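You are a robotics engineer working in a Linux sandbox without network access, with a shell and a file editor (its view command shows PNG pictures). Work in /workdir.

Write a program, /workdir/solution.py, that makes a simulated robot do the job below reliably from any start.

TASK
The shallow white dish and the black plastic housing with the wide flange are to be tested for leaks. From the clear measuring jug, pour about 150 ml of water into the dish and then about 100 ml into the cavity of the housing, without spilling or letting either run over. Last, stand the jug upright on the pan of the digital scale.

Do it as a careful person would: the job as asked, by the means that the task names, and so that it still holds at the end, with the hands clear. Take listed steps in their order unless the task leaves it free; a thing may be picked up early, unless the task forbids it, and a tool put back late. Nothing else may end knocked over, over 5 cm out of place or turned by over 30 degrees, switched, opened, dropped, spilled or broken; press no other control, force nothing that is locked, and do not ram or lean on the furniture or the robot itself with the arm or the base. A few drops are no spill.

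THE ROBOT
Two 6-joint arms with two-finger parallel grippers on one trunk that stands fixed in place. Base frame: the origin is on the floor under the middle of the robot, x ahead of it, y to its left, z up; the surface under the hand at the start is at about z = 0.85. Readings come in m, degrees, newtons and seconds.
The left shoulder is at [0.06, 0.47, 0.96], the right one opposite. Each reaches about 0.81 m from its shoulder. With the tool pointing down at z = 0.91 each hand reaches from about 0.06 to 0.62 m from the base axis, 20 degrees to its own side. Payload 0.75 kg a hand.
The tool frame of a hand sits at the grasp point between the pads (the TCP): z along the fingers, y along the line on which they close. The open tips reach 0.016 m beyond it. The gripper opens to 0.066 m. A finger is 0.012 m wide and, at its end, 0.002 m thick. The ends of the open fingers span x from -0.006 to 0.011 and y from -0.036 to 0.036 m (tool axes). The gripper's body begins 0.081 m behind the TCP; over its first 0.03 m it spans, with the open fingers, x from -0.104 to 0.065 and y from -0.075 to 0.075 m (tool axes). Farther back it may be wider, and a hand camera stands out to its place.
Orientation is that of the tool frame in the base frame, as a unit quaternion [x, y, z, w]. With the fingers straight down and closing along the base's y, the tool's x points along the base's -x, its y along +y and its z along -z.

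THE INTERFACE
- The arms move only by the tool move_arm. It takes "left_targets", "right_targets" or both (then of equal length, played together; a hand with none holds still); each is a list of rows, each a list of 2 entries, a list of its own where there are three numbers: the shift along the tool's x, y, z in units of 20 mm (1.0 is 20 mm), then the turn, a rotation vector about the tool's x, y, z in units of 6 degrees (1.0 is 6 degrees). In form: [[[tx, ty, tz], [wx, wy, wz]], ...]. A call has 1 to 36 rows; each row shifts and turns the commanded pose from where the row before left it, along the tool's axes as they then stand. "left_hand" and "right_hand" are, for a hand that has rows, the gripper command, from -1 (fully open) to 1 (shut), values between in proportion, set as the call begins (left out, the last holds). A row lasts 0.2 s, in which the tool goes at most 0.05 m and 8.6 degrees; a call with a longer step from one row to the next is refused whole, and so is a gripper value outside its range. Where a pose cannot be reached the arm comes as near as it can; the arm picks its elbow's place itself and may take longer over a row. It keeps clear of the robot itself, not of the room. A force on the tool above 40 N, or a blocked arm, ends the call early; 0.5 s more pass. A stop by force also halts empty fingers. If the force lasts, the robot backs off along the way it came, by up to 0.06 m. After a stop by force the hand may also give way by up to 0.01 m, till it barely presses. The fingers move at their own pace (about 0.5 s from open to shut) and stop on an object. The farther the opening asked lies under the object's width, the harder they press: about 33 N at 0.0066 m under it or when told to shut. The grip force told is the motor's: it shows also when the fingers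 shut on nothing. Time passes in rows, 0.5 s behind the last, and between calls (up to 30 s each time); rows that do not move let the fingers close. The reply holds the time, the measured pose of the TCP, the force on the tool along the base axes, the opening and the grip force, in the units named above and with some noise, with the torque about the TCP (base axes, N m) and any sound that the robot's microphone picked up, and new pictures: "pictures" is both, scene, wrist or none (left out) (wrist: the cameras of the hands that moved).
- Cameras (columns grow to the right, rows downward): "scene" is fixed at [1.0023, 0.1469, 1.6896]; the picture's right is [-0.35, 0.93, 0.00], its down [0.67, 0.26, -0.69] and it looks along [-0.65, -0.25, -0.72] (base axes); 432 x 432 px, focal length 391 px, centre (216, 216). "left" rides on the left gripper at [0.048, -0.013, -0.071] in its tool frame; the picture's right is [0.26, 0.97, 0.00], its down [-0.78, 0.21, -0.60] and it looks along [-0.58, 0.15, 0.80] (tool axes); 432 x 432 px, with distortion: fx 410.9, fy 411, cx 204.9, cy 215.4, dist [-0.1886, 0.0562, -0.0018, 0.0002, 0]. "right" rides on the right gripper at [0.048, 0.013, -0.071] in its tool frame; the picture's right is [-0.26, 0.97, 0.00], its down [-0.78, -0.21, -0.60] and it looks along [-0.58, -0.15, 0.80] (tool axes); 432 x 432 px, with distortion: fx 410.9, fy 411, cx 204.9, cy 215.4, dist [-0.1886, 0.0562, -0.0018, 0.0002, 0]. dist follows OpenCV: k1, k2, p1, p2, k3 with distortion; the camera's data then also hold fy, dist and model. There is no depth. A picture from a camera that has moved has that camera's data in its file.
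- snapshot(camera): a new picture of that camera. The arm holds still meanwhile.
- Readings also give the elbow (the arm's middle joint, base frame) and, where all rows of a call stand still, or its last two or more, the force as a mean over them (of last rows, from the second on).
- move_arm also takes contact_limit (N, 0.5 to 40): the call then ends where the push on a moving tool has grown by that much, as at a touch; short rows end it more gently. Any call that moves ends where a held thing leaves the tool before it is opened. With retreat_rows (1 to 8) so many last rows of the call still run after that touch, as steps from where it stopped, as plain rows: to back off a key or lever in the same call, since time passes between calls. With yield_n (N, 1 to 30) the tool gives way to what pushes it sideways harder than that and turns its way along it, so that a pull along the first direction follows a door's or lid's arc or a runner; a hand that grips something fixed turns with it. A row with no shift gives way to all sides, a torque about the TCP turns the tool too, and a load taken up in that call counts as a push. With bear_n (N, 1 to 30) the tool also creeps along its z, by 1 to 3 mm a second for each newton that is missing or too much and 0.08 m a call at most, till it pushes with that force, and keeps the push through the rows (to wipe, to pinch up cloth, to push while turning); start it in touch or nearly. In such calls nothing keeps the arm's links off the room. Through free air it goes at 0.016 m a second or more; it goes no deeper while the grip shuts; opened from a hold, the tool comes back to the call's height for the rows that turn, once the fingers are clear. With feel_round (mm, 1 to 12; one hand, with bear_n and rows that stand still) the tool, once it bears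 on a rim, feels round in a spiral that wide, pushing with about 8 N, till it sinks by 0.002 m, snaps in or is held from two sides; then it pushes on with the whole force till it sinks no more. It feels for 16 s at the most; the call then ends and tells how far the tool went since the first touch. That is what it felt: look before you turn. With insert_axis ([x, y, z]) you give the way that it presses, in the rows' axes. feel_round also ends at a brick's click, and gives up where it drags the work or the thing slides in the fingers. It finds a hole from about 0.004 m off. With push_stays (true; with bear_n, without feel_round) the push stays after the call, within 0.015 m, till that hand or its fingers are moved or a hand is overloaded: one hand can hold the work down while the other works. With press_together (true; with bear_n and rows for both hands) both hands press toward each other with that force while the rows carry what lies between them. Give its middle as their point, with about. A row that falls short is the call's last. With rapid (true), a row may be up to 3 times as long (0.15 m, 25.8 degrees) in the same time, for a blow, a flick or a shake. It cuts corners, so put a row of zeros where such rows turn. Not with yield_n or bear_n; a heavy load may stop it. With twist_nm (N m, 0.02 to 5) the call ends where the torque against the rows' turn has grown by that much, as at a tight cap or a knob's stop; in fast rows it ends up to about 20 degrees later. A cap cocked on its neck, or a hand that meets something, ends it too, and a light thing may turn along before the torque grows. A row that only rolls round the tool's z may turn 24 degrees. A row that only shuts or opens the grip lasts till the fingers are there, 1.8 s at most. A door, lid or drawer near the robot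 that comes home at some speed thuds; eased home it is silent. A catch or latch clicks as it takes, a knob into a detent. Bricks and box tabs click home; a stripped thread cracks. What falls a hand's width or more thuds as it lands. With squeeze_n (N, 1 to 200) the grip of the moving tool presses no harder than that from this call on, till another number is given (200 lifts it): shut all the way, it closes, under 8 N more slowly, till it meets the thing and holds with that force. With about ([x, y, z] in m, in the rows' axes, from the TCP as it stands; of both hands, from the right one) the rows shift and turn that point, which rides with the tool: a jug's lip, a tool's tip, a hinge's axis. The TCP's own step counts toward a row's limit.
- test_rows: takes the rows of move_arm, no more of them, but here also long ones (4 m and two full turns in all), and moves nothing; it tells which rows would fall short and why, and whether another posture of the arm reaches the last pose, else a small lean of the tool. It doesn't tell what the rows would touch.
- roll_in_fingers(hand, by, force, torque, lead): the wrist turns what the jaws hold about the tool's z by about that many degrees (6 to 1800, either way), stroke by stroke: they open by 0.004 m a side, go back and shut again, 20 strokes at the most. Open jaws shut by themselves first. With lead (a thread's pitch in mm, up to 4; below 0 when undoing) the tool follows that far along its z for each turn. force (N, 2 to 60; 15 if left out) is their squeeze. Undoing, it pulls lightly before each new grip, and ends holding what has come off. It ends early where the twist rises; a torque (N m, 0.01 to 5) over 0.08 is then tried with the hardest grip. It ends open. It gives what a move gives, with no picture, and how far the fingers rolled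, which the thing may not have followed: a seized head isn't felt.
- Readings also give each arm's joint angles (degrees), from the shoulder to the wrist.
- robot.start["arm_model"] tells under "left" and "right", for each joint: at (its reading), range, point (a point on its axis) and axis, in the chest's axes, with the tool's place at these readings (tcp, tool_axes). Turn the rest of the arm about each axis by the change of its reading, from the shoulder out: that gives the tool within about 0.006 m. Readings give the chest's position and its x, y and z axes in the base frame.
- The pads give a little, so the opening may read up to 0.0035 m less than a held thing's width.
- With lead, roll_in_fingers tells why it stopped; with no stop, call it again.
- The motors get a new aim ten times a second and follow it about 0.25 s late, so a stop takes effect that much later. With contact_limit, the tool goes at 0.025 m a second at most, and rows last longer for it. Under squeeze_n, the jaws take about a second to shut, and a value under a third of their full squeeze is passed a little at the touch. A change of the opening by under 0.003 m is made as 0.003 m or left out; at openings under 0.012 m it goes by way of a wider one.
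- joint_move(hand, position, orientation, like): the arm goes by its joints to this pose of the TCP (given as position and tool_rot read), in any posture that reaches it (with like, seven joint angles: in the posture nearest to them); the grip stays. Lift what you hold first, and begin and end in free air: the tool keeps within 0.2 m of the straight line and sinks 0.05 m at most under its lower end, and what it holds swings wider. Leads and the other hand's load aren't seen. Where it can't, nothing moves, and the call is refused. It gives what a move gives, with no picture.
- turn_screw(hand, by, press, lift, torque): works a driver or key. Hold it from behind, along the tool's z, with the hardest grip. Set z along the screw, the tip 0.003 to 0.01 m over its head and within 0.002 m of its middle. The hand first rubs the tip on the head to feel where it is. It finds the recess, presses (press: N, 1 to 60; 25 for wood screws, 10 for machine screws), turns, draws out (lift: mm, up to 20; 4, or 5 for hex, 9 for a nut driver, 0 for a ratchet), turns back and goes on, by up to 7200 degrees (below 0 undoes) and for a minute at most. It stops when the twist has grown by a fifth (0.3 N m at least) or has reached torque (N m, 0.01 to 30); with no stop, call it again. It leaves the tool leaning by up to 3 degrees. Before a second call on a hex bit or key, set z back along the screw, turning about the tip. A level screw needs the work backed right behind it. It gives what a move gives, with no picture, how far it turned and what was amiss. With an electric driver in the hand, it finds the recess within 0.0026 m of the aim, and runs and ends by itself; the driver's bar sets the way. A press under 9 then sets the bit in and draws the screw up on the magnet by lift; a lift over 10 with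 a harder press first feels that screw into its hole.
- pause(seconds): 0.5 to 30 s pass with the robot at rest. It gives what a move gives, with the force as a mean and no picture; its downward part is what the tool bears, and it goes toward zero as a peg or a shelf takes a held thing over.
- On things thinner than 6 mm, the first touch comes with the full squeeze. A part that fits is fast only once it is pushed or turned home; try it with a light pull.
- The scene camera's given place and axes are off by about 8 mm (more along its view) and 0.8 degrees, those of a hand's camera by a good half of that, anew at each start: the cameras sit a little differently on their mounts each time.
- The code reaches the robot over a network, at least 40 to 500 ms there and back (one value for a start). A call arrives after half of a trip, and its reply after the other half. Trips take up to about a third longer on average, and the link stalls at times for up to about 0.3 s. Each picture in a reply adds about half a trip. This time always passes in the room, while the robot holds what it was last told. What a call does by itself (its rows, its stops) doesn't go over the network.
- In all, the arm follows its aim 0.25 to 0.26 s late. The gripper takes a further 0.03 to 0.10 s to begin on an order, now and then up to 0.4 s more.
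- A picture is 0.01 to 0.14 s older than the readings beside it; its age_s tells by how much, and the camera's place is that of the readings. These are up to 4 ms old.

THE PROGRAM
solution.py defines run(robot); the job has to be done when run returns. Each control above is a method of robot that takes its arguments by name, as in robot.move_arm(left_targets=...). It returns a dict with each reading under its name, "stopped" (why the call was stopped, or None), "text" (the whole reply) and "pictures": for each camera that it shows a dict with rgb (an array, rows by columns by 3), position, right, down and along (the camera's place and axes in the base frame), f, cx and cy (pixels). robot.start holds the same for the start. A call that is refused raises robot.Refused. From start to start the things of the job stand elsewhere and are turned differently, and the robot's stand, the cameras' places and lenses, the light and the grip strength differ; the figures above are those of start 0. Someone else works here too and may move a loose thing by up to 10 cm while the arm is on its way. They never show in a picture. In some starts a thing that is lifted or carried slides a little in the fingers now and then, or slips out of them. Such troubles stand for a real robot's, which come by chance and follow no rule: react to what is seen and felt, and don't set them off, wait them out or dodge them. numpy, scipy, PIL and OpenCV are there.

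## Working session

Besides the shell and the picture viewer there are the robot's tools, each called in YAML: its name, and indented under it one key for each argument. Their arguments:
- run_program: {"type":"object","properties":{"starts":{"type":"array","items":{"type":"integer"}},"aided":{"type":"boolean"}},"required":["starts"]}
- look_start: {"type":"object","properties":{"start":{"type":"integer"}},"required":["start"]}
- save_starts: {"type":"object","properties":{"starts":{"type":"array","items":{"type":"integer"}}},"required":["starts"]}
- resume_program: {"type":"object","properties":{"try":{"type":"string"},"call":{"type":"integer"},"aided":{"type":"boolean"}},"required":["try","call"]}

Start 0 reads:
time_s: 0.0
left_position: [0.283, 0.065, 1.1214]
left_tool_rot: [0.0, 1.0, 0.005, -0.003]
left_force: [-2.3, 2.1, -2.1]
left_ft_torque: [-0.08, 0.04, -0.02]
left_gripper_width: 0.066
left_grip_force: 0.2
left_joint angles: [61.1, 27.4, 0.0, 38.5, 0.1, 114.8, 61.1]
left_elbow: [0.152, 0.3029, 1.199]
right_position: [0.3026, -0.185, 1.1232]
right_tool_rot: [0.0, 1.0, -0.003, -0.002]
right_force: [0.2, 0.1, -0.9]
right_ft_torque: [0.03, -0.03, -0.01]
right_gripper_width: 0.066
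right_grip_force: 0.1
right_joint angles: [49.6, 4.7, 0.0, 71.9, 0.0, 103.8, 49.5]
right_elbow: [0.1151, -0.4059, 1.254]
chest position: [0.0002, -0.0, 0.9599]
chest axes: [[1.0, 0.0, 0.0], [0.0, 1.0, 0.0], [0.0, 0.0, 1.0]]
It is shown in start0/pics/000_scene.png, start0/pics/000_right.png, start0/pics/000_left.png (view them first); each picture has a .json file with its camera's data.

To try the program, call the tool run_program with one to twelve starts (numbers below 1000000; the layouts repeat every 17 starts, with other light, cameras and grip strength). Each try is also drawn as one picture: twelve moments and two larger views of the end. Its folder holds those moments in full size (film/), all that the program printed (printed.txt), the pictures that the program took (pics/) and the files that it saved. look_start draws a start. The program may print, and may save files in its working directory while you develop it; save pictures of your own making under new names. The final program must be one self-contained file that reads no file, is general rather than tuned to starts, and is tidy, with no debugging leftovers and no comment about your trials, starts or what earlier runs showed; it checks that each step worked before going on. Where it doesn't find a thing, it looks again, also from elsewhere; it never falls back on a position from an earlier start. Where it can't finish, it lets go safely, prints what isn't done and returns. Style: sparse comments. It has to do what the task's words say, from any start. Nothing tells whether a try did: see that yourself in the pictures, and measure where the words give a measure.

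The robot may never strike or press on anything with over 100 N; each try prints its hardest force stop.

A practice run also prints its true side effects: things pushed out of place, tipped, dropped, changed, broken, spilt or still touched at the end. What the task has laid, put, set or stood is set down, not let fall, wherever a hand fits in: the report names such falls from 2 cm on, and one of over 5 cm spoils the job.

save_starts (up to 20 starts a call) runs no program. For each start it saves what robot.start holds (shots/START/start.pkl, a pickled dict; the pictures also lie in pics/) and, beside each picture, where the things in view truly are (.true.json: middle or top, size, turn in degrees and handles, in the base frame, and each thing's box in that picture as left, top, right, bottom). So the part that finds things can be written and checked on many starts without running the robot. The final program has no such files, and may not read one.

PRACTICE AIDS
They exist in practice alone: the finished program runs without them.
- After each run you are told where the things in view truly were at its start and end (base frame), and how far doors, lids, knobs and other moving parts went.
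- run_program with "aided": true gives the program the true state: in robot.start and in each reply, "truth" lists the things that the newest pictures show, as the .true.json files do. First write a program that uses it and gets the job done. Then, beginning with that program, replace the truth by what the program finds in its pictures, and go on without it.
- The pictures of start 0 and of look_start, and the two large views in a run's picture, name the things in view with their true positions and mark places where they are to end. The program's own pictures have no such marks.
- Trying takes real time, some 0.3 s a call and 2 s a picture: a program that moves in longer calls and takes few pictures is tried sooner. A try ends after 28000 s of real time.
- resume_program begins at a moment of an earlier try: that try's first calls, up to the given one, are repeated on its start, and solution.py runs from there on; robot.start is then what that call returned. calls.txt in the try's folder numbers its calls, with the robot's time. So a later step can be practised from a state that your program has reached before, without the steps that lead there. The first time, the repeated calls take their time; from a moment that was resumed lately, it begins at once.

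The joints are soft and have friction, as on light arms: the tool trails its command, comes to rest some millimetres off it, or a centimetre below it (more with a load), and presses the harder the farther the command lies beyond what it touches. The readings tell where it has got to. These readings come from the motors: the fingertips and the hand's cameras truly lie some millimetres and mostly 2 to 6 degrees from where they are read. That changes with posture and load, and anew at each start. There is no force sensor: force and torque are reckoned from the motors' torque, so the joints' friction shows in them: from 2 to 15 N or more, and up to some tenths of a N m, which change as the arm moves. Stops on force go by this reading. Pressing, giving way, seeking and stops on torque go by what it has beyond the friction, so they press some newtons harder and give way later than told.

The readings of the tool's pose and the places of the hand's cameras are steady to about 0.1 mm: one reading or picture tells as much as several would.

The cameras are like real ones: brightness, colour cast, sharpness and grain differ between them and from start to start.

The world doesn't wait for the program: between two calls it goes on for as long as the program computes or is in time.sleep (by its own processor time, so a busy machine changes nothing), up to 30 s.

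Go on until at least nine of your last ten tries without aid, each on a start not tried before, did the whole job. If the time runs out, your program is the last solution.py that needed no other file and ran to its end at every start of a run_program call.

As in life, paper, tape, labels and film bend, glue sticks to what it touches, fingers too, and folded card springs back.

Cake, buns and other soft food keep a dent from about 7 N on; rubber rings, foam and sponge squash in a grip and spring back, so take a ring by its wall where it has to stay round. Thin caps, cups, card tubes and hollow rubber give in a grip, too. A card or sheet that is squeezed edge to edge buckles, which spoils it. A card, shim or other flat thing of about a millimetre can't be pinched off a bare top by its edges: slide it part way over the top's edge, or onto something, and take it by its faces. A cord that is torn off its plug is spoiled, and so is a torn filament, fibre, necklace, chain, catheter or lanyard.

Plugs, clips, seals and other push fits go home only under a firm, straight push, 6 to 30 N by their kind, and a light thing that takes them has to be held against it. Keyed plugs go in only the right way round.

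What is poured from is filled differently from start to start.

```bash
cd /workdir; ls -laR . | head -50; cat start0/pics/*.json; nproc; free -g; python3 -c "import numpy, scipy, cv2, PIL; print(numpy.__version__, scipy.__version__, cv2.__version__, PIL.__version__)"; python3 --version
```

```text
.:
total 16
drwxr-xr-x  4 agent agent 4096 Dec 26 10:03 .
drwxr-xr-x 22 root  root  4096 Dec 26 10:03 ..
drwxr-xr-x  2 agent agent 4096 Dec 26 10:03 pics
drwxr-xr-x  3 agent agent 4096 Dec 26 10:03 start0

./pics:
total 8
drwxr-xr-x 2 agent agent 4096 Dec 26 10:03 .
drwxr-xr-x 4 agent agent 4096 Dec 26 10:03 ..

./start0:
total 12
drwxr-xr-x 3 agent agent 4096 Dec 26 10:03 .
drwxr-xr-x 4 agent agent 4096 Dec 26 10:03 ..
drwxr-xr-x 2 agent agent 4096 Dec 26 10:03 pics

./start0/pics:
total 748
drwxr-xr-x 2 agent agent   4096 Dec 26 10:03 .
drwxr-xr-x 3 agent agent   4096 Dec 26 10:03 ..
-rw-r--r-- 1 agent agent    275 Jan  1  1970 000_left.json
-rw-r--r-- 1 agent agent 211832 Jan  1  1970 000_left.png
-rw-r--r-- 1 agent agent    279 Jan  1  1970 000_right.json
-rw-r--r-- 1 agent agent 268426 Jan  1  1970 000_right.png
-rw-r--r-- 1 agent agent    198 Jan  1  1970 000_scene.json
-rw-r--r-- 1 agent agent 261200 Jan  1  1970 000_scene.png
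{"position": [0.2351, 0.0514, 1.1938], "right": [-0.2567, 0.9664, 0.0123], "down": [0.779, 0.1994, 0.5943], "along": [0.572, 0.1622, -0.8041], "f": 410.9, "cx": 204.9, "cy": 215.4, "fy": 411.0, "dist": [-0.1886, 0.0562, -0.0018, 0.0002, 0], "model": "radial", "age_s": 0.104}{"position": [0.2545, -0.1714, 1.1937], "right": [0.2545, 0.967, -0.0074], "down": [0.7793, -0.2005, 0.5937], "along": [0.5726, -0.1568, -0.8046], "f": 410.9, "cx": 204.9, "cy": 215.4, "fy": 411.0, "dist": [-0.1886, 0.0562, -0.0018, 0.0002, 0], "model": "radial", "age_s": 0.106}{"position": [1.0023, 0.1469, 1.6896], "right": [-0.3548, 0.9349, 0.0], "down": [0.6742, 0.2559, -0.6928], "along": [-0.6477, -0.2458, -0.7212], "f": 391.3, "cx": 216.0, "cy": 216.0, "age_s": 0.124}2
               total        used        free      shared  buff/cache   available
Mem:               3           0           3           0           0           3
Swap:              0           0           0
2.3.5 1.16.1 4.12.0 12.3.0
Python 3.13.15
```

View /workdir/start0/pics/000_scene.png

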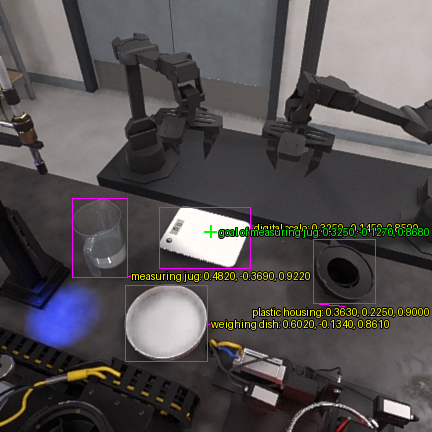

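View /workdir/start0/pics/000_right.png

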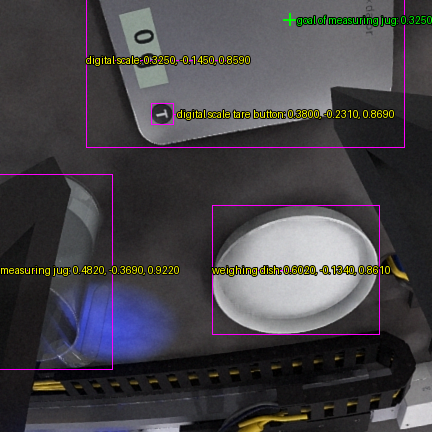

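View /workdir/start0/pics/000_left.png

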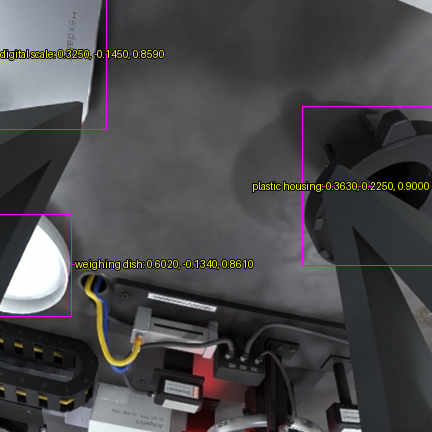

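save_starts:
  starts: [0,1,2,3,4,5,6,7,8,9,10,11,12,13,14,15,16,17,18,19]

```text
shots/0: start.pkl, pics/000_scene.true.json, pics/000_right.true.json, pics/000_left.true.json
shots/1: start.pkl, pics/000_scene.true.json, pics/000_right.true.json, pics/000_left.true.json
shots/2: start.pkl, pics/000_scene.true.json, pics/000_right.true.json, pics/000_left.true.json
shots/3: start.pkl, pics/000_scene.true.json, pics/000_right.true.json, pics/000_left.true.json
shots/4: start.pkl, pics/000_scene.true.json, pics/000_right.true.json, pics/000_left.true.json
shots/5: start.pkl, pics/000_scene.true.json, pics/000_right.true.json, pics/000_left.true.json
shots/6: start.pkl, pics/000_scene.true.json, pics/000_right.true.json, pics/000_left.true.json
shots/7: start.pkl, pics/000_scene.true.json, pics/000_right.true.json, pics/000_left.true.json
shots/8: start.pkl, pics/000_scene.true.json, pics/000_right.true.json, pics/000_left.true.json
shots/9: start.pkl, pics/000_scene.true.json, pics/000_right.true.json, pics/000_left.true.json
shots/10: start.pkl, pics/000_scene.true.json, pics/000_right.true.json, pics/000_left.true.json
shots/11: start.pkl, pics/000_scene.true.json, pics/000_right.true.json, pics/000_left.true.json
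shots/12: start.pkl, pics/000_scene.true.json, pics/000_right.true.json, pics/000_left.true.json
shots/13: start.pkl, pics/000_scene.true.json, pics/000_right.true.json, pics/000_left.true.json
shots/14: start.pkl, pics/000_scene.true.json, pics/000_right.true.json, pics/000_left.true.json
shots/15: start.pkl, pics/000_scene.true.json, pics/000_right.true.json, pics/000_left.true.json
shots/16: start.pkl, pics/000_scene.true.json, pics/000_right.true.json, pics/000_left.true.json
shots/17: start.pkl, pics/000_scene.true.json, pics/000_right.true.json, pics/000_left.true.json
shots/18: start.pkl, pics/000_scene.true.json, pics/000_right.true.json, pics/000_left.true.json
shots/19: start.pkl, pics/000_scene.true.json, pics/000_right.true.json, pics/000_left.true.json
```

```bash
cd /workdir; ls -R shots/0; cat shots/0/pics/000_scene.true.json; echo; python3 -c "
import pickle, pprint
d=pickle.load(open('shots/0/start.pkl','rb'))
for k,v in d.items():
    if k=='pictures':
        for c,p in v.items():
            print(c,{a:(b if a!='rgb' else b.shape) for a,b in p.items()})
    else:
        print(k); pprint.pprint(v,width=200)
"
```

```text
shots/0:
pics
start.pkl

shots/0/pics:
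000_left.json
000_left.png
000_left.true.json
000_right.json
000_right.png
000_right.true.json
000_scene.json
000_scene.png
000_scene.true.json
{"time_s": 0.0, "things": [{"name": "measuring jug", "centre": [0.482, -0.369, 0.922], "size": [0.173, 0.12, 0.145], "yaw": 17.0, "tilt": 0, "foot_top_z": [0.85, 0.995], "handles": [[0.559, -0.345, 0.93]], "box": [72, 198, 127, 277]}, {"name": "weighing dish", "centre": [0.602, -0.134, 0.861], "size": [0.188, 0.183, 0.022], "yaw": 88.0, "tilt": 0, "foot_top_z": [0.85, 0.872], "box": [125, 285, 207, 361]}, {"name": "plastic housing", "centre": [0.363, 0.225, 0.9], "size": [0.161, 0.144, 0.1], "yaw": 31.0, "tilt": 0, "foot_top_z": [0.85, 0.95], "box": [313, 239, 375, 303]}, {"name": "digital scale pan", "top": [0.325, -0.127, 0.868], "size": [0.146, 0.14], "yaw": 0.0}, {"name": "digital scale", "centre": [0.325, -0.145, 0.859], "size": [0.17, 0.22, 0.018], "yaw": 0.0, "tilt": 0, "foot_top_z": [0.85, 0.868], "box": [159, 207, 250, 268]}, {"name": "digital scale tare button", "centre": [0.38, -0.231, 0.869], "handles": [[0.38, -0.231, 0.871]], "moves": "slides", "axis": [0.0, 0.0, -1.0], "now": -0.0, "shut_open": [0.0, 0.002]}]}
stopped
None
text
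('time_s: 0.0\n'
 'left_position: [0.283, 0.065, 1.1214]\n'
 'left_tool_rot: [0.0, 1.0, 0.005, -0.003]\n'
 'left_force: [-2.3, 2.1, -2.1]\n'
 'left_ft_torque: [-0.08, 0.04, -0.02]\n'
 'left_gripper_width: 0.066\n'
 'left_grip_force: 0.2\n'
 'left_joint angles: [61.1, 27.4, 0.0, 38.5, 0.1, 114.8, 61.1]\n'
 'left_elbow: [0.152, 0.3029, 1.199]\n'
 'right_position: [0.3026, -0.185, 1.1232]\n'
 'right_tool_rot: [0.0, 1.0, -0.003, -0.002]\n'
 'right_force: [0.2, 0.1, -0.9]\n'
 'right_ft_torque: [0.03, -0.03, -0.01]\n'
 'right_gripper_width: 0.066\n'
 'right_grip_force: 0.1\n'
 'right_joint angles: [49.6, 4.7, 0.0, 71.9, 0.0, 103.8, 49.5]\n'
 'right_elbow: [0.1151, -0.4059, 1.254]\n'
 'chest position: [0.0002, -0.0, 0.9599]\n'
 'chest axes: [[1.0, 0.0, 0.0], [0.0, 1.0, 0.0], [0.0, 0.0, 1.0]]')
time_s
0.0
left_position
[0.283, 0.065, 1.1214]
left_tool_rot
[0.0, 1.0, 0.005, -0.003]
left_force
[-2.3, 2.1, -2.1]
left_ft_torque
[-0.08, 0.04, -0.02]
left_gripper_width
0.066
left_grip_force
0.2
left_joint angles
[61.1, 27.4, 0.0, 38.5, 0.1, 114.8, 61.1]
left_elbow
[0.152, 0.3029, 1.199]
right_position
[0.3026, -0.185, 1.1232]
right_tool_rot
[0.0, 1.0, -0.003, -0.002]
right_force
[0.2, 0.1, -0.9]
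right_ft_torque
[0.03, -0.03, -0.01]
right_gripper_width
0.066
right_grip_force
0.1
right_joint angles
[49.6, 4.7, 0.0, 71.9, 0.0, 103.8, 49.5]
right_elbow
[0.1151, -0.4059, 1.254]
chest position
[0.0002, -0.0, 0.9599]
chest axes
[[1.0, 0.0, 0.0], [0.0, 1.0, 0.0], [0.0, 0.0, 1.0]]
scene {'position': array([1.0023, 0.1469, 1.6896]), 'right': array([-0.3548,  0.9349,  0.    ]), 'down': array([ 0.6742,  0.2559, -0.6928]), 'along': array([-0.6477, -0.2458, -0.7212]), 'f': 391.3, 'cx': 216.0, 'cy': 216.0, 'age_s': 0.124, 'rgb': (432, 432, 3)}
right {'position': array([ 0.2545, -0.1714,  1.1937]), 'right': array([ 0.2545,  0.967 , -0.0074]), 'down': array([ 0.7793, -0.2005,  0.5937]), 'along': array([ 0.5726, -0.1568, -0.8046]), 'f': 410.9, 'cx': 204.9, 'cy': 215.4, 'fy': 411.0, 'dist': array([-0.1886,  0.0562, -0.0018,  0.0002,  0.    ]), 'model': 'radial', 'age_s': 0.106, 'rgb': (432, 432, 3)}
left {'position': array([0.2351, 0.0514, 1.1938]), 'right': array([-0.2567,  0.9664,  0.0123]), 'down': array([0.779 , 0.1994, 0.5943]), 'along': array([ 0.572 ,  0.1622, -0.8041]), 'f': 410.9, 'cx': 204.9, 'cy': 215.4, 'fy': 411.0, 'dist': array([-0.1886,  0.0562, -0.0018,  0.0002,  0.    ]), 'model': 'radial', 'age_s': 0.104, 'rgb': (432, 432, 3)}
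arm_model
{'left': {'at': [61.13, 27.42, 0.0, 38.52, 0.07, 114.79, 61.1],
          'axis': [[0.0, 0.0, -1.0], [0.8757, 0.4828, 0.0], [0.0, 0.0, 0.0], [0.8757, 0.4828, 0.0], [-0.4409, 0.7996, -0.4077], [0.876, 0.4824, -0.0011], [0.0071, -0.0107, 0.9999]],
          'point': [[0.06, 0.47, -0.0481], [0.06, 0.47, 0.0], [0.06, 0.47, 0.0], [0.1522, 0.3027, 0.2389], [0.2404, 0.1428, 0.3204], [0.2845, 0.0628, 0.3612], [0.2837, 0.064, 0.2565]],
          'range': [[-175.0, 175.0], [-104.0, 70.0], [0.0, 0.0], [2.0, 178.0], [-175.0, 175.0], [-105.0, 126.0], [-175.0, 175.0]],
          'slides': [False, False, False, False, False, False, False],
          'tcp': [0.2831, 0.065, 0.1615],
          'tool_axes': [[-1.0, 0.0002, 0.0063], [0.0002, 0.9999, 0.0107], [-0.0063, 0.0107, -0.9999]]},
 'right': {'at': [49.61, 4.75, 0.0, 71.95, 0.04, 103.84, 49.53],
           'axis': [[0.0, 0.0, 1.0], [-0.7616, 0.648, 0.0], [0.0, 0.0, 0.0], [-0.7616, 0.648, 0.0], [0.6306, 0.7412, 0.2301], [-0.7617, 0.6479, 0.0006], [-0.0066, -0.0068, -1.0]],
           'point': [[0.06, -0.47, -0.048], [0.06, -0.47, 0.0], [0.06, -0.47, 0.0], [0.1146, -0.4059, 0.294], [0.2407, -0.2576, 0.3401], [0.3037, -0.1835, 0.3631], [0.3031, -0.1842, 0.2583]],
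           'range': [[-175.0, 175.0], [-104.0, 70.0], [0.0, 0.0], [2.0, 178.0], [-175.0, 175.0], [-105.0, 126.0], [-175.0, 175.0]],
           'slides': [False, False, False, False, False, False, False],
           'tcp': [0.3025, -0.1849, 0.1633],
           'tool_axes': [[-1.0, -0.0006, 0.0058], [-0.0006, 1.0, -0.0068], [-0.0058, -0.0068, -1.0]]}}
```

```bash
cd /workdir; python3 -c "
import json,pickle,numpy as np
for s in range(20):
    t=json.load(open(f'shots/{s}/pics/000_scene.true.json'))
    d=pickle.load(open(f'shots/{s}/start.pkl','rb'))
    print('start',s, 'L',d['left_position'],'R',d['right_position'],'chest',d['chest position'], 'cam',d['pictures']['scene']['position'],d['pictures']['scene']['f'])
    for th in t['things']:
        print('   ',{k:v for k,v in th.items() if k not in('box','tilt','moves','axis','now','shut_open')})
"
python3 -c "
from PIL import Image
ims=[Image.open(f'/workdir/shots/{s}/pics/000_scene.png') for s in range(20)]
for k in range(0,20,9):
    W=Image.new('RGB',(432*3,432*3))
    for i,im in enumerate(ims[k:k+9]): W.paste(im,((i%3)*432,(i//3)*432))
    W.save(f'/tmp/m{k//9}.png')
"
```

```text
start 0 L [0.283, 0.065, 1.1214] R [0.3026, -0.185, 1.1232] chest [0.0002, -0.0, 0.9599] cam [1.0023 0.1469 1.6896] 391.3
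    {'name': 'measuring jug', 'centre': [0.482, -0.369, 0.922], 'size': [0.173, 0.12, 0.145], 'yaw': 17.0, 'foot_top_z': [0.85, 0.995], 'handles': [[0.559, -0.345, 0.93]]}
    {'name': 'weighing dish', 'centre': [0.602, -0.134, 0.861], 'size': [0.188, 0.183, 0.022], 'yaw': 88.0, 'foot_top_z': [0.85, 0.872]}
    {'name': 'plastic housing', 'centre': [0.363, 0.225, 0.9], 'size': [0.161, 0.144, 0.1], 'yaw': 31.0, 'foot_top_z': [0.85, 0.95]}
    {'name': 'digital scale pan', 'top': [0.325, -0.127, 0.868], 'size': [0.146, 0.14], 'yaw': 0.0}
    {'name': 'digital scale', 'centre': [0.325, -0.145, 0.859], 'size': [0.17, 0.22, 0.018], 'yaw': 0.0, 'foot_top_z': [0.85, 0.868]}
    {'name': 'digital scale tare button', 'centre': [0.38, -0.231, 0.869], 'handles': [[0.38, -0.231, 0.871]]}
start 1 L [0.397, 0.4694, 1.1191] R [0.3914, -0.3957, 1.1232] chest [-0.0001, 0.0001, 0.96] cam [ 0.9541 -0.1089  1.7827] 333.4
    {'name': 'measuring jug', 'centre': [0.324, -0.396, 0.922], 'size': [0.173, 0.12, 0.145], 'yaw': 60.0, 'foot_top_z': [0.85, 0.995], 'handles': [[0.364, -0.327, 0.93]]}
    {'name': 'weighing dish', 'centre': [0.553, -0.159, 0.861], 'size': [0.188, 0.183, 0.022], 'yaw': -89.0, 'foot_top_z': [0.85, 0.872]}
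    {'name': 'plastic housing', 'centre': [0.416, 0.126, 0.9], 'size': [0.161, 0.144, 0.1], 'yaw': 125.0, 'foot_top_z': [0.85, 0.95]}
    {'name': 'digital scale pan', 'top': [0.325, -0.117, 0.868], 'size': [0.146, 0.14], 'yaw': 0.0}
    {'name': 'round part', 'centre': [0.349, 0.691, 0.884], 'size': [0.157, 0.15, 0.06], 'yaw': -150.0, 'foot_top_z': [0.854, 0.914]}
    {'name': 'round part', 'centre': [0.516, 0.691, 0.884], 'size': [0.157, 0.15, 0.06], 'yaw': -160.0, 'foot_top_z': [0.854, 0.914]}
    {'name': 'digital scale', 'centre': [0.325, -0.135, 0.859], 'size': [0.17, 0.22, 0.018], 'yaw': 0.0, 'foot_top_z': [0.85, 0.868]}
    {'name': 'infeed tray', 'centre': [0.43, 0.773, 0.862], 'size': [0.35, 0.35, 0.024], 'yaw': -90.0, 'foot_top_z': [0.85, 0.874]}
start 2 L [0.3005, 0.4703, 1.1581] R [0.3099, -0.2812, 1.1511] chest [-0.0002, -0.0, 0.96] cam [ 1.0804 -0.3126  1.6992] 356.0
    {'name': 'measuring jug', 'centre': [0.443, -0.46, 0.922], 'size': [0.173, 0.12, 0.145], 'yaw': 47.0, 'foot_top_z': [0.85, 0.995], 'handles': [[0.497, -0.401, 0.93]]}
    {'name': 'weighing dish', 'centre': [0.549, -0.12, 0.861], 'size': [0.188, 0.183, 0.022], 'yaw': -96.0, 'foot_top_z': [0.85, 0.872]}
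    {'name': 'plastic housing', 'centre': [0.4, 0.102, 0.9], 'size': [0.161, 0.144, 0.1], 'yaw': 15.0, 'foot_top_z': [0.85, 0.95]}
    {'name': 'digital scale pan', 'top': [0.325, -0.107, 0.868], 'size': [0.146, 0.14], 'yaw': 0.0}
    {'name': 'digital scale tare button', 'centre': [0.38, -0.211, 0.869], 'handles': [[0.38, -0.211, 0.871]]}
    {'name': 'digital scale', 'centre': [0.325, -0.125, 0.859], 'size': [0.17, 0.22, 0.018], 'yaw': 0.0, 'foot_top_z': [0.85, 0.868]}
    {'name': 'round part', 'centre': [0.349, 0.691, 0.884], 'size': [0.157, 0.15, 0.06], 'yaw': -150.0, 'foot_top_z': [0.854, 0.914]}
    {'name': 'round part', 'centre': [0.516, 0.691, 0.884], 'size': [0.157, 0.15, 0.06], 'yaw': -160.0, 'foot_top_z': [0.854, 0.914]}
    {'name': 'infeed tray', 'centre': [0.43, 0.773, 0.862], 'size': [0.35, 0.35, 0.024], 'yaw': -90.0, 'foot_top_z': [0.85, 0.874]}
start 3 L [0.2844, 0.0595, 1.1209] R [0.2697, -0.2301, 1.1737] chest [-0.0001, -0.0, 0.9602] cam [0.685  0.4048 1.693 ] 409.9
    {'name': 'measuring jug', 'centre': [0.356, -0.384, 0.922], 'size': [0.173, 0.12, 0.145], 'yaw': -155.0, 'foot_top_z': [0.85, 0.995], 'handles': [[0.283, -0.418, 0.93]]}
    {'name': 'weighing dish', 'centre': [0.553, -0.141, 0.861], 'size': [0.188, 0.183, 0.022], 'yaw': -81.0, 'foot_top_z': [0.85, 0.872]}
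    {'name': 'plastic housing', 'centre': [0.41, 0.171, 0.9], 'size': [0.161, 0.144, 0.1], 'yaw': -22.0, 'foot_top_z': [0.85, 0.95]}
    {'name': 'digital scale pan', 'top': [0.325, -0.13, 0.868], 'size': [0.146, 0.14], 'yaw': 0.0}
    {'name': 'digital scale tare button', 'centre': [0.38, -0.234, 0.869], 'handles': [[0.38, -0.234, 0.871]]}
    {'name': 'digital scale', 'centre': [0.325, -0.148, 0.859], 'size': [0.17, 0.22, 0.018], 'yaw': 0.0, 'foot_top_z': [0.85, 0.868]}
start 4 L [0.3005, 0.4707, 1.1582] R [0.2695, -0.2311, 1.1577] chest [0.0004, -0.0, 0.9601] cam [ 1.1634 -0.1777  1.6481] 344.7
    {'name': 'measuring jug', 'centre': [0.356, -0.437, 0.922], 'size': [0.173, 0.12, 0.145], 'yaw': -60.0, 'foot_top_z': [0.85, 0.995], 'handles': [[0.397, -0.506, 0.93]]}
    {'name': 'weighing dish', 'centre': [0.598, -0.196, 0.861], 'size': [0.188, 0.183, 0.022], 'yaw': -49.0, 'foot_top_z': [0.85, 0.872]}
    {'name': 'plastic housing', 'centre': [0.432, 0.207, 0.9], 'size': [0.161, 0.144, 0.1], 'yaw': 178.0, 'foot_top_z': [0.85, 0.95]}
    {'name': 'digital scale pan', 'top': [0.325, -0.122, 0.868], 'size': [0.146, 0.14], 'yaw': 0.0}
    {'name': 'digital scale tare button', 'centre': [0.38, -0.226, 0.869], 'handles': [[0.38, -0.226, 0.871]]}
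    {'name': 'digital scale', 'centre': [0.325, -0.14, 0.859], 'size': [0.17, 0.22, 0.018], 'yaw': 0.0, 'foot_top_z': [0.85, 0.868]}
    {'name': 'round part', 'centre': [0.349, 0.691, 0.884], 'size': [0.157, 0.15, 0.06], 'yaw': -150.0, 'foot_top_z': [0.854, 0.914]}
    {'name': 'round part', 'centre': [0.515, 0.691, 0.884], 'size': [0.157, 0.15, 0.06], 'yaw': -160.0, 'foot_top_z': [0.854, 0.914]}
    {'name': 'infeed tray', 'centre': [0.43, 0.773, 0.862], 'size': [0.35, 0.35, 0.024], 'yaw': -90.0, 'foot_top_z': [0.85, 0.874]}
start 5 L [0.2774, 0.087, 1.1218] R [0.3021, -0.1856, 1.1221] chest [0.0, -0.0003, 0.96] cam [ 1.0744 -0.1253  1.6035] 404.8
    {'name': 'measuring jug', 'centre': [0.364, -0.318, 0.922], 'size': [0.173, 0.12, 0.145], 'yaw': -81.0, 'foot_top_z': [0.85, 0.995], 'handles': [[0.376, -0.398, 0.93]]}
    {'name': 'weighing dish', 'centre': [0.57, -0.125, 0.861], 'size': [0.188, 0.183, 0.022], 'yaw': -17.0, 'foot_top_z': [0.85, 0.872]}
    {'name': 'plastic housing', 'centre': [0.37, 0.298, 0.9], 'size': [0.161, 0.144, 0.1], 'yaw': -46.0, 'foot_top_z': [0.85, 0.95]}
    {'name': 'digital scale pan', 'top': [0.325, -0.029, 0.868], 'size': [0.146, 0.14], 'yaw': 0.0}
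    {'name': 'digital scale tare button', 'centre': [0.38, -0.133, 0.869], 'handles': [[0.38, -0.133, 0.871]]}
    {'name': 'digital scale', 'centre': [0.325, -0.047, 0.859], 'size': [0.17, 0.22, 0.018], 'yaw': 0.0, 'foot_top_z': [0.85, 0.868]}
start 6 L [0.397, 0.4702, 1.1185] R [0.2884, -0.2064, 1.1229] chest [-0.0001, 0.0, 0.96] cam [0.9597 0.0214 1.8045] 325.9
    {'name': 'measuring jug', 'centre': [0.382, -0.427, 0.922], 'size': [0.173, 0.12, 0.145], 'yaw': -87.0, 'foot_top_z': [0.85, 0.995], 'handles': [[0.386, -0.507, 0.93]]}
    {'name': 'weighing dish', 'centre': [0.563, -0.099, 0.861], 'size': [0.188, 0.183, 0.022], 'yaw': 170.0, 'foot_top_z': [0.85, 0.872]}
    {'name': 'plastic housing', 'centre': [0.355, 0.13, 0.9], 'size': [0.161, 0.144, 0.1], 'yaw': -85.0, 'foot_top_z': [0.85, 0.95]}
    {'name': 'digital scale pan', 'top': [0.325, -0.093, 0.868], 'size': [0.146, 0.14], 'yaw': 0.0}
    {'name': 'digital scale tare button', 'centre': [0.38, -0.197, 0.869], 'handles': [[0.38, -0.197, 0.871]]}
    {'name': 'digital scale', 'centre': [0.325, -0.111, 0.859], 'size': [0.17, 0.22, 0.018], 'yaw': 0.0, 'foot_top_z': [0.85, 0.868]}
    {'name': 'round part', 'centre': [0.349, 0.691, 0.884], 'size': [0.157, 0.15, 0.06], 'yaw': -150.0, 'foot_top_z': [0.854, 0.914]}
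    {'name': 'round part', 'centre': [0.515, 0.691, 0.884], 'size': [0.157, 0.15, 0.06], 'yaw': -160.0, 'foot_top_z': [0.854, 0.914]}
    {'name': 'infeed tray', 'centre': [0.43, 0.773, 0.862], 'size': [0.35, 0.35, 0.024], 'yaw': -90.0, 'foot_top_z': [0.85, 0.874]}
start 7 L [0.2765, 0.0888, 1.1218] R [0.3064, -0.1779, 1.1226] chest [0.0, 0.0, 0.96] cam [ 1.0759 -0.274   1.4546] 444.8
    {'name': 'measuring jug', 'centre': [0.504, -0.264, 0.922], 'size': [0.173, 0.12, 0.145], 'yaw': -73.0, 'foot_top_z': [0.85, 0.995], 'handles': [[0.527, -0.341, 0.93]]}
    {'name': 'weighing dish', 'centre': [0.561, -0.034, 0.861], 'size': [0.188, 0.183, 0.022], 'yaw': -90.0, 'foot_top_z': [0.85, 0.872]}
    {'name': 'plastic housing', 'centre': [0.504, 0.206, 0.9], 'size': [0.161, 0.144, 0.1], 'yaw': 0.0, 'foot_top_z': [0.85, 0.95]}
    {'name': 'digital scale pan', 'top': [0.375, -0.021, 0.868], 'size': [0.146, 0.14], 'yaw': 0.0}
    {'name': 'digital scale tare button', 'centre': [0.43, -0.125, 0.869], 'handles': [[0.43, -0.125, 0.871]]}
    {'name': 'digital scale', 'centre': [0.375, -0.039, 0.859], 'size': [0.17, 0.22, 0.018], 'yaw': 0.0, 'foot_top_z': [0.85, 0.868]}
start 8 L [0.3004, 0.4703, 1.1587] R [0.3554, -0.3715, 1.1239] chest [-0.0, 0.0001, 0.9601] cam [1.0766 0.1084 1.7768] 312.6
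    {'name': 'measuring jug', 'centre': [0.405, -0.527, 0.922], 'size': [0.173, 0.12, 0.145], 'yaw': -102.0, 'foot_top_z': [0.85, 0.995], 'handles': [[0.387, -0.606, 0.93]]}
    {'name': 'weighing dish', 'centre': [0.567, -0.241, 0.861], 'size': [0.188, 0.183, 0.022], 'yaw': 148.0, 'foot_top_z': [0.85, 0.872]}
    {'name': 'plastic housing', 'centre': [0.37, 0.179, 0.9], 'size': [0.161, 0.144, 0.1], 'yaw': -98.0, 'foot_top_z': [0.85, 0.95]}
    {'name': 'digital scale pan', 'top': [0.325, -0.187, 0.868], 'size': [0.146, 0.14], 'yaw': 0.0}
    {'name': 'digital scale tare button', 'centre': [0.38, -0.291, 0.869], 'handles': [[0.38, -0.291, 0.871]]}
    {'name': 'digital scale', 'centre': [0.325, -0.205, 0.859], 'size': [0.17, 0.22, 0.018], 'yaw': 0.0, 'foot_top_z': [0.85, 0.868]}
    {'name': 'round part', 'centre': [0.349, 0.641, 0.884], 'size': [0.157, 0.15, 0.06], 'yaw': -150.0, 'foot_top_z': [0.854, 0.914]}
    {'name': 'round part', 'centre': [0.516, 0.641, 0.884], 'size': [0.157, 0.15, 0.06], 'yaw': -160.0, 'foot_top_z': [0.854, 0.914]}
    {'name': 'infeed tray', 'centre': [0.43, 0.723, 0.862], 'size': [0.35, 0.35, 0.024], 'yaw': -90.0, 'foot_top_z': [0.85, 0.874]}
    {'name': 'round part', 'centre': [0.349, 0.808, 0.884], 'size': [0.157, 0.15, 0.06], 'yaw': -135.0, 'foot_top_z': [0.854, 0.914]}
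start 9 L [0.2673, 0.1135, 1.1217] R [0.2605, -0.127, 1.1227] chest [0.0001, -0.0001, 0.9599] cam [0.8291 0.3383 1.7616] 426.9
    {'name': 'measuring jug', 'centre': [0.387, -0.292, 0.922], 'size': [0.173, 0.12, 0.145], 'yaw': 6.0, 'foot_top_z': [0.85, 0.995], 'handles': [[0.467, -0.284, 0.93]]}
    {'name': 'weighing dish', 'centre': [0.596, -0.081, 0.861], 'size': [0.188, 0.183, 0.022], 'yaw': -100.0, 'foot_top_z': [0.85, 0.872]}
    {'name': 'plastic housing', 'centre': [0.346, 0.32, 0.9], 'size': [0.161, 0.144, 0.1], 'yaw': -118.0, 'foot_top_z': [0.85, 0.95]}
    {'name': 'digital scale pan', 'top': [0.325, -0.048, 0.868], 'size': [0.146, 0.14], 'yaw': 0.0}
    {'name': 'digital scale', 'centre': [0.325, -0.066, 0.859], 'size': [0.17, 0.22, 0.018], 'yaw': 0.0, 'foot_top_z': [0.85, 0.868]}
    {'name': 'digital scale tare button', 'centre': [0.38, -0.152, 0.869], 'handles': [[0.38, -0.152, 0.871]]}
start 10 L [0.2882, 0.0445, 1.1211] R [0.2955, -0.1962, 1.1231] chest [-0.0001, -0.0, 0.96] cam [ 1.128  -0.1304  1.726 ] 461.0
    {'name': 'measuring jug', 'centre': [0.377, -0.451, 0.922], 'size': [0.173, 0.12, 0.145], 'yaw': -44.0, 'foot_top_z': [0.85, 0.995], 'handles': [[0.435, -0.507, 0.93]]}
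    {'name': 'weighing dish', 'centre': [0.62, -0.129, 0.861], 'size': [0.188, 0.183, 0.022], 'yaw': -49.0, 'foot_top_z': [0.85, 0.872]}
    {'name': 'plastic housing', 'centre': [0.362, 0.223, 0.9], 'size': [0.161, 0.144, 0.1], 'yaw': 168.0, 'foot_top_z': [0.85, 0.95]}
    {'name': 'digital scale pan', 'top': [0.325, -0.13, 0.868], 'size': [0.146, 0.14], 'yaw': 0.0}
    {'name': 'digital scale', 'centre': [0.325, -0.148, 0.859], 'size': [0.17, 0.22, 0.018], 'yaw': 0.0, 'foot_top_z': [0.85, 0.868]}
    {'name': 'digital scale tare button', 'centre': [0.38, -0.234, 0.869], 'handles': [[0.38, -0.234, 0.871]]}
start 11 L [0.2881, 0.0422, 1.121] R [0.2678, -0.2328, 1.1598] chest [0.0001, 0.0, 0.9602] cam [ 0.9364 -0.1043  1.6871] 421.0
    {'name': 'measuring jug', 'centre': [0.417, -0.421, 0.922], 'size': [0.173, 0.12, 0.145], 'yaw': -114.0, 'foot_top_z': [0.85, 0.995], 'handles': [[0.384, -0.495, 0.93]]}
    {'name': 'weighing dish', 'centre': [0.562, -0.151, 0.861], 'size': [0.188, 0.183, 0.022], 'yaw': 89.0, 'foot_top_z': [0.85, 0.872]}
    {'name': 'plastic housing', 'centre': [0.458, 0.076, 0.9], 'size': [0.161, 0.144, 0.1], 'yaw': -175.0, 'foot_top_z': [0.85, 0.95]}
    {'name': 'digital scale pan', 'top': [0.325, -0.13, 0.868], 'size': [0.146, 0.14], 'yaw': 0.0}
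    {'name': 'digital scale tare button', 'centre': [0.38, -0.234, 0.869], 'handles': [[0.38, -0.234, 0.871]]}
    {'name': 'digital scale', 'centre': [0.325, -0.148, 0.859], 'size': [0.17, 0.22, 0.018], 'yaw': 0.0, 'foot_top_z': [0.85, 0.868]}
start 12 L [0.2738, 0.0974, 1.1222] R [0.2602, -0.1285, 1.1224] chest [0.0, -0.0, 0.9601] cam [ 1.0405 -0.2253  1.4891] 441.0
    {'name': 'measuring jug', 'centre': [0.43, -0.274, 0.922], 'size': [0.173, 0.12, 0.145], 'yaw': -148.0, 'foot_top_z': [0.85, 0.995], 'handles': [[0.362, -0.317, 0.93]]}
    {'name': 'weighing dish', 'centre': [0.511, -0.027, 0.861], 'size': [0.188, 0.183, 0.022], 'yaw': -90.0, 'foot_top_z': [0.85, 0.872]}
    {'name': 'plastic housing', 'centre': [0.397, 0.226, 0.9], 'size': [0.161, 0.144, 0.1], 'yaw': 156.0, 'foot_top_z': [0.85, 0.95]}
    {'name': 'digital scale pan', 'top': [0.325, -0.014, 0.868], 'size': [0.146, 0.14], 'yaw': 0.0}
    {'name': 'digital scale tare button', 'centre': [0.38, -0.118, 0.869], 'handles': [[0.38, -0.118, 0.871]]}
    {'name': 'digital scale', 'centre': [0.325, -0.032, 0.859], 'size': [0.17, 0.22, 0.018], 'yaw': 0.0, 'foot_top_z': [0.85, 0.868]}
start 13 L [0.2813, 0.0723, 1.1212] R [0.2584, -0.1324, 1.1226] chest [0.0001, 0.0, 0.9601] cam [0.7136 0.445  1.7211] 422.3
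    {'name': 'measuring jug', 'centre': [0.33, -0.34, 0.922], 'size': [0.173, 0.12, 0.145], 'yaw': -100.0, 'foot_top_z': [0.85, 0.995], 'handles': [[0.316, -0.42, 0.93]]}
    {'name': 'weighing dish', 'centre': [0.534, -0.063, 0.861], 'size': [0.188, 0.183, 0.022], 'yaw': -176.0, 'foot_top_z': [0.85, 0.872]}
    {'name': 'plastic housing', 'centre': [0.322, 0.255, 0.9], 'size': [0.161, 0.144, 0.1], 'yaw': 144.0, 'foot_top_z': [0.85, 0.95]}
    {'name': 'digital scale pan', 'top': [0.325, -0.012, 0.868], 'size': [0.146, 0.14], 'yaw': 0.0}
    {'name': 'digital scale tare button', 'centre': [0.38, -0.116, 0.869], 'handles': [[0.38, -0.116, 0.871]]}
    {'name': 'digital scale', 'centre': [0.325, -0.03, 0.859], 'size': [0.17, 0.22, 0.018], 'yaw': 0.0, 'foot_top_z': [0.85, 0.868]}
start 14 L [0.3005, 0.4701, 1.158] R [0.2819, -0.2144, 1.1236] chest [0.0001, 0.0, 0.96] cam [ 1.1824 -0.0725  1.6331] 354.1
    {'name': 'measuring jug', 'centre': [0.38, -0.4, 0.922], 'size': [0.173, 0.12, 0.145], 'yaw': -72.0, 'foot_top_z': [0.85, 0.995], 'handles': [[0.404, -0.476, 0.93]]}
    {'name': 'weighing dish', 'centre': [0.638, -0.21, 0.861], 'size': [0.188, 0.183, 0.022], 'yaw': 119.0, 'foot_top_z': [0.85, 0.872]}
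    {'name': 'plastic housing', 'centre': [0.366, 0.224, 0.9], 'size': [0.161, 0.144, 0.1], 'yaw': -58.0, 'foot_top_z': [0.85, 0.95]}
    {'name': 'digital scale pan', 'top': [0.325, -0.138, 0.868], 'size': [0.146, 0.14], 'yaw': 0.0}
    {'name': 'digital scale', 'centre': [0.325, -0.156, 0.859], 'size': [0.17, 0.22, 0.018], 'yaw': 0.0, 'foot_top_z': [0.85, 0.868]}
    {'name': 'digital scale tare button', 'centre': [0.38, -0.242, 0.869], 'handles': [[0.38, -0.242, 0.871]]}
    {'name': 'round part', 'centre': [0.349, 0.591, 0.884], 'size': [0.157, 0.15, 0.06], 'yaw': -150.0, 'foot_top_z': [0.854, 0.914]}
    {'name': 'round part', 'centre': [0.515, 0.591, 0.884], 'size': [0.157, 0.15, 0.06], 'yaw': -160.0, 'foot_top_z': [0.854, 0.914]}
    {'name': 'infeed tray', 'centre': [0.43, 0.673, 0.862], 'size': [0.35, 0.35, 0.024], 'yaw': -90.0, 'foot_top_z': [0.85, 0.874]}
    {'name': 'round part', 'centre': [0.349, 0.758, 0.884], 'size': [0.157, 0.15, 0.06], 'yaw': -135.0, 'foot_top_z': [0.854, 0.914]}
start 15 L [0.2751, 0.0937, 1.1221] R [0.2649, -0.1187, 1.1226] chest [-0.0001, 0.0001, 0.9601] cam [ 0.5249 -0.5368  1.7076] 381.6
    {'name': 'measuring jug', 'centre': [0.399, -0.28, 0.922], 'size': [0.173, 0.12, 0.145], 'yaw': -156.0, 'foot_top_z': [0.85, 0.995], 'handles': [[0.325, -0.312, 0.93]]}
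    {'name': 'weighing dish', 'centre': [0.581, -0.032, 0.861], 'size': [0.188, 0.183, 0.022], 'yaw': 179.0, 'foot_top_z': [0.85, 0.872]}
    {'name': 'plastic housing', 'centre': [0.358, 0.301, 0.9], 'size': [0.161, 0.144, 0.1], 'yaw': 36.0, 'foot_top_z': [0.85, 0.95]}
    {'name': 'digital scale pan', 'top': [0.325, 0.043, 0.868], 'size': [0.146, 0.14], 'yaw': 0.0}
    {'name': 'digital scale', 'centre': [0.325, 0.025, 0.859], 'size': [0.17, 0.22, 0.018], 'yaw': 0.0, 'foot_top_z': [0.85, 0.868]}
    {'name': 'digital scale tare button', 'centre': [0.38, -0.061, 0.869], 'handles': [[0.38, -0.061, 0.871]]}
start 16 L [0.3007, 0.4707, 1.1579] R [0.3108, -0.2808, 1.1231] chest [0.0002, -0.0, 0.9599] cam [ 0.9398 -0.8422  1.9613] 593.5
    {'name': 'measuring jug', 'centre': [0.385, -0.459, 0.922], 'size': [0.173, 0.12, 0.145], 'yaw': 113.0, 'foot_top_z': [0.85, 0.995], 'handles': [[0.354, -0.384, 0.93]]}
    {'name': 'weighing dish', 'centre': [0.585, -0.2, 0.861], 'size': [0.188, 0.183, 0.022], 'yaw': -179.0, 'foot_top_z': [0.85, 0.872]}
    {'name': 'plastic housing', 'centre': [0.435, 0.08, 0.9], 'size': [0.161, 0.144, 0.1], 'yaw': -24.0, 'foot_top_z': [0.85, 0.95]}
    {'name': 'digital scale pan', 'top': [0.325, -0.124, 0.868], 'size': [0.146, 0.14], 'yaw': 0.0}
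    {'name': 'digital scale tare button', 'centre': [0.38, -0.228, 0.869], 'handles': [[0.38, -0.228, 0.871]]}
    {'name': 'digital scale', 'centre': [0.325, -0.142, 0.859], 'size': [0.17, 0.22, 0.018], 'yaw': 0.0, 'foot_top_z': [0.85, 0.868]}
    {'name': 'round part', 'centre': [0.349, 0.641, 0.884], 'size': [0.157, 0.15, 0.06], 'yaw': -150.0, 'foot_top_z': [0.854, 0.914]}
    {'name': 'round part', 'centre': [0.515, 0.641, 0.884], 'size': [0.157, 0.15, 0.06], 'yaw': -160.0, 'foot_top_z': [0.854, 0.914]}
    {'name': 'infeed tray', 'centre': [0.43, 0.723, 0.862], 'size': [0.35, 0.35, 0.024], 'yaw': -90.0, 'foot_top_z': [0.85, 0.874]}
    {'name': 'round part', 'centre': [0.349, 0.808, 0.884], 'size': [0.157, 0.15, 0.06], 'yaw': -135.0, 'foot_top_z': [0.854, 0.914]}
start 17 L [0.2847, 0.0586, 1.1216] R [0.3241, -0.2649, 1.1235] chest [0.0001, -0.0001, 0.9599] cam [ 1.095  -0.0663  1.6231] 401.4
    {'name': 'measuring jug', 'centre': [0.482, -0.369, 0.922], 'size': [0.173, 0.12, 0.145], 'yaw': 17.0, 'foot_top_z': [0.85, 0.995], 'handles': [[0.559, -0.345, 0.93]]}
    {'name': 'weighing dish', 'centre': [0.602, -0.134, 0.861], 'size': [0.188, 0.183, 0.022], 'yaw': 88.0, 'foot_top_z': [0.85, 0.872]}
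    {'name': 'plastic housing', 'centre': [0.363, 0.225, 0.9], 'size': [0.161, 0.144, 0.1], 'yaw': 31.0, 'foot_top_z': [0.85, 0.95]}
    {'name': 'digital scale pan', 'top': [0.325, -0.127, 0.868], 'size': [0.146, 0.14], 'yaw': 0.0}
    {'name': 'digital scale tare button', 'centre': [0.38, -0.231, 0.869], 'handles': [[0.38, -0.231, 0.871]]}
    {'name': 'digital scale', 'centre': [0.325, -0.145, 0.859], 'size': [0.17, 0.22, 0.018], 'yaw': 0.0, 'foot_top_z': [0.85, 0.868]}
start 18 L [0.2866, 0.0471, 1.1211] R [0.3779, -0.3847, 1.1232] chest [-0.0001, 0.0, 0.9599] cam [0.9565 0.0252 1.6616] 407.9
    {'name': 'measuring jug', 'centre': [0.324, -0.396, 0.922], 'size': [0.173, 0.12, 0.145], 'yaw': 60.0, 'foot_top_z': [0.85, 0.995], 'handles': [[0.364, -0.327, 0.93]]}
    {'name': 'weighing dish', 'centre': [0.553, -0.159, 0.861], 'size': [0.188, 0.183, 0.022], 'yaw': -89.0, 'foot_top_z': [0.85, 0.872]}
    {'name': 'plastic housing', 'centre': [0.416, 0.126, 0.9], 'size': [0.161, 0.144, 0.1], 'yaw': 125.0, 'foot_top_z': [0.85, 0.95]}
    {'name': 'digital scale pan', 'top': [0.325, -0.117, 0.868], 'size': [0.146, 0.14], 'yaw': 0.0}
    {'name': 'digital scale tare button', 'centre': [0.38, -0.221, 0.869], 'handles': [[0.38, -0.221, 0.871]]}
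    {'name': 'digital scale', 'centre': [0.325, -0.135, 0.859], 'size': [0.17, 0.22, 0.018], 'yaw': 0.0, 'foot_top_z': [0.85, 0.868]}
start 19 L [0.2867, 0.0417, 1.1205] R [0.3373, -0.3519, 1.1494] chest [-0.0, -0.0, 0.9601] cam [0.7358 0.1713 1.7894] 361.1
    {'name': 'measuring jug', 'centre': [0.443, -0.46, 0.922], 'size': [0.173, 0.12, 0.145], 'yaw': 47.0, 'foot_top_z': [0.85, 0.995], 'handles': [[0.498, -0.401, 0.93]]}
    {'name': 'weighing dish', 'centre': [0.549, -0.12, 0.861], 'size': [0.188, 0.183, 0.022], 'yaw': -96.0, 'foot_top_z': [0.85, 0.872]}
    {'name': 'plastic housing', 'centre': [0.4, 0.102, 0.9], 'size': [0.161, 0.144, 0.1], 'yaw': 15.0, 'foot_top_z': [0.85, 0.95]}
    {'name': 'digital scale pan', 'top': [0.325, -0.107, 0.868], 'size': [0.146, 0.14], 'yaw': 0.0}
    {'name': 'digital scale', 'centre': [0.325, -0.125, 0.859], 'size': [0.17, 0.22, 0.018], 'yaw': 0.0, 'foot_top_z': [0.85, 0.868]}
    {'name': 'digital scale tare button', 'centre': [0.38, -0.211, 0.869], 'handles': [[0.38, -0.211, 0.871]]}
```

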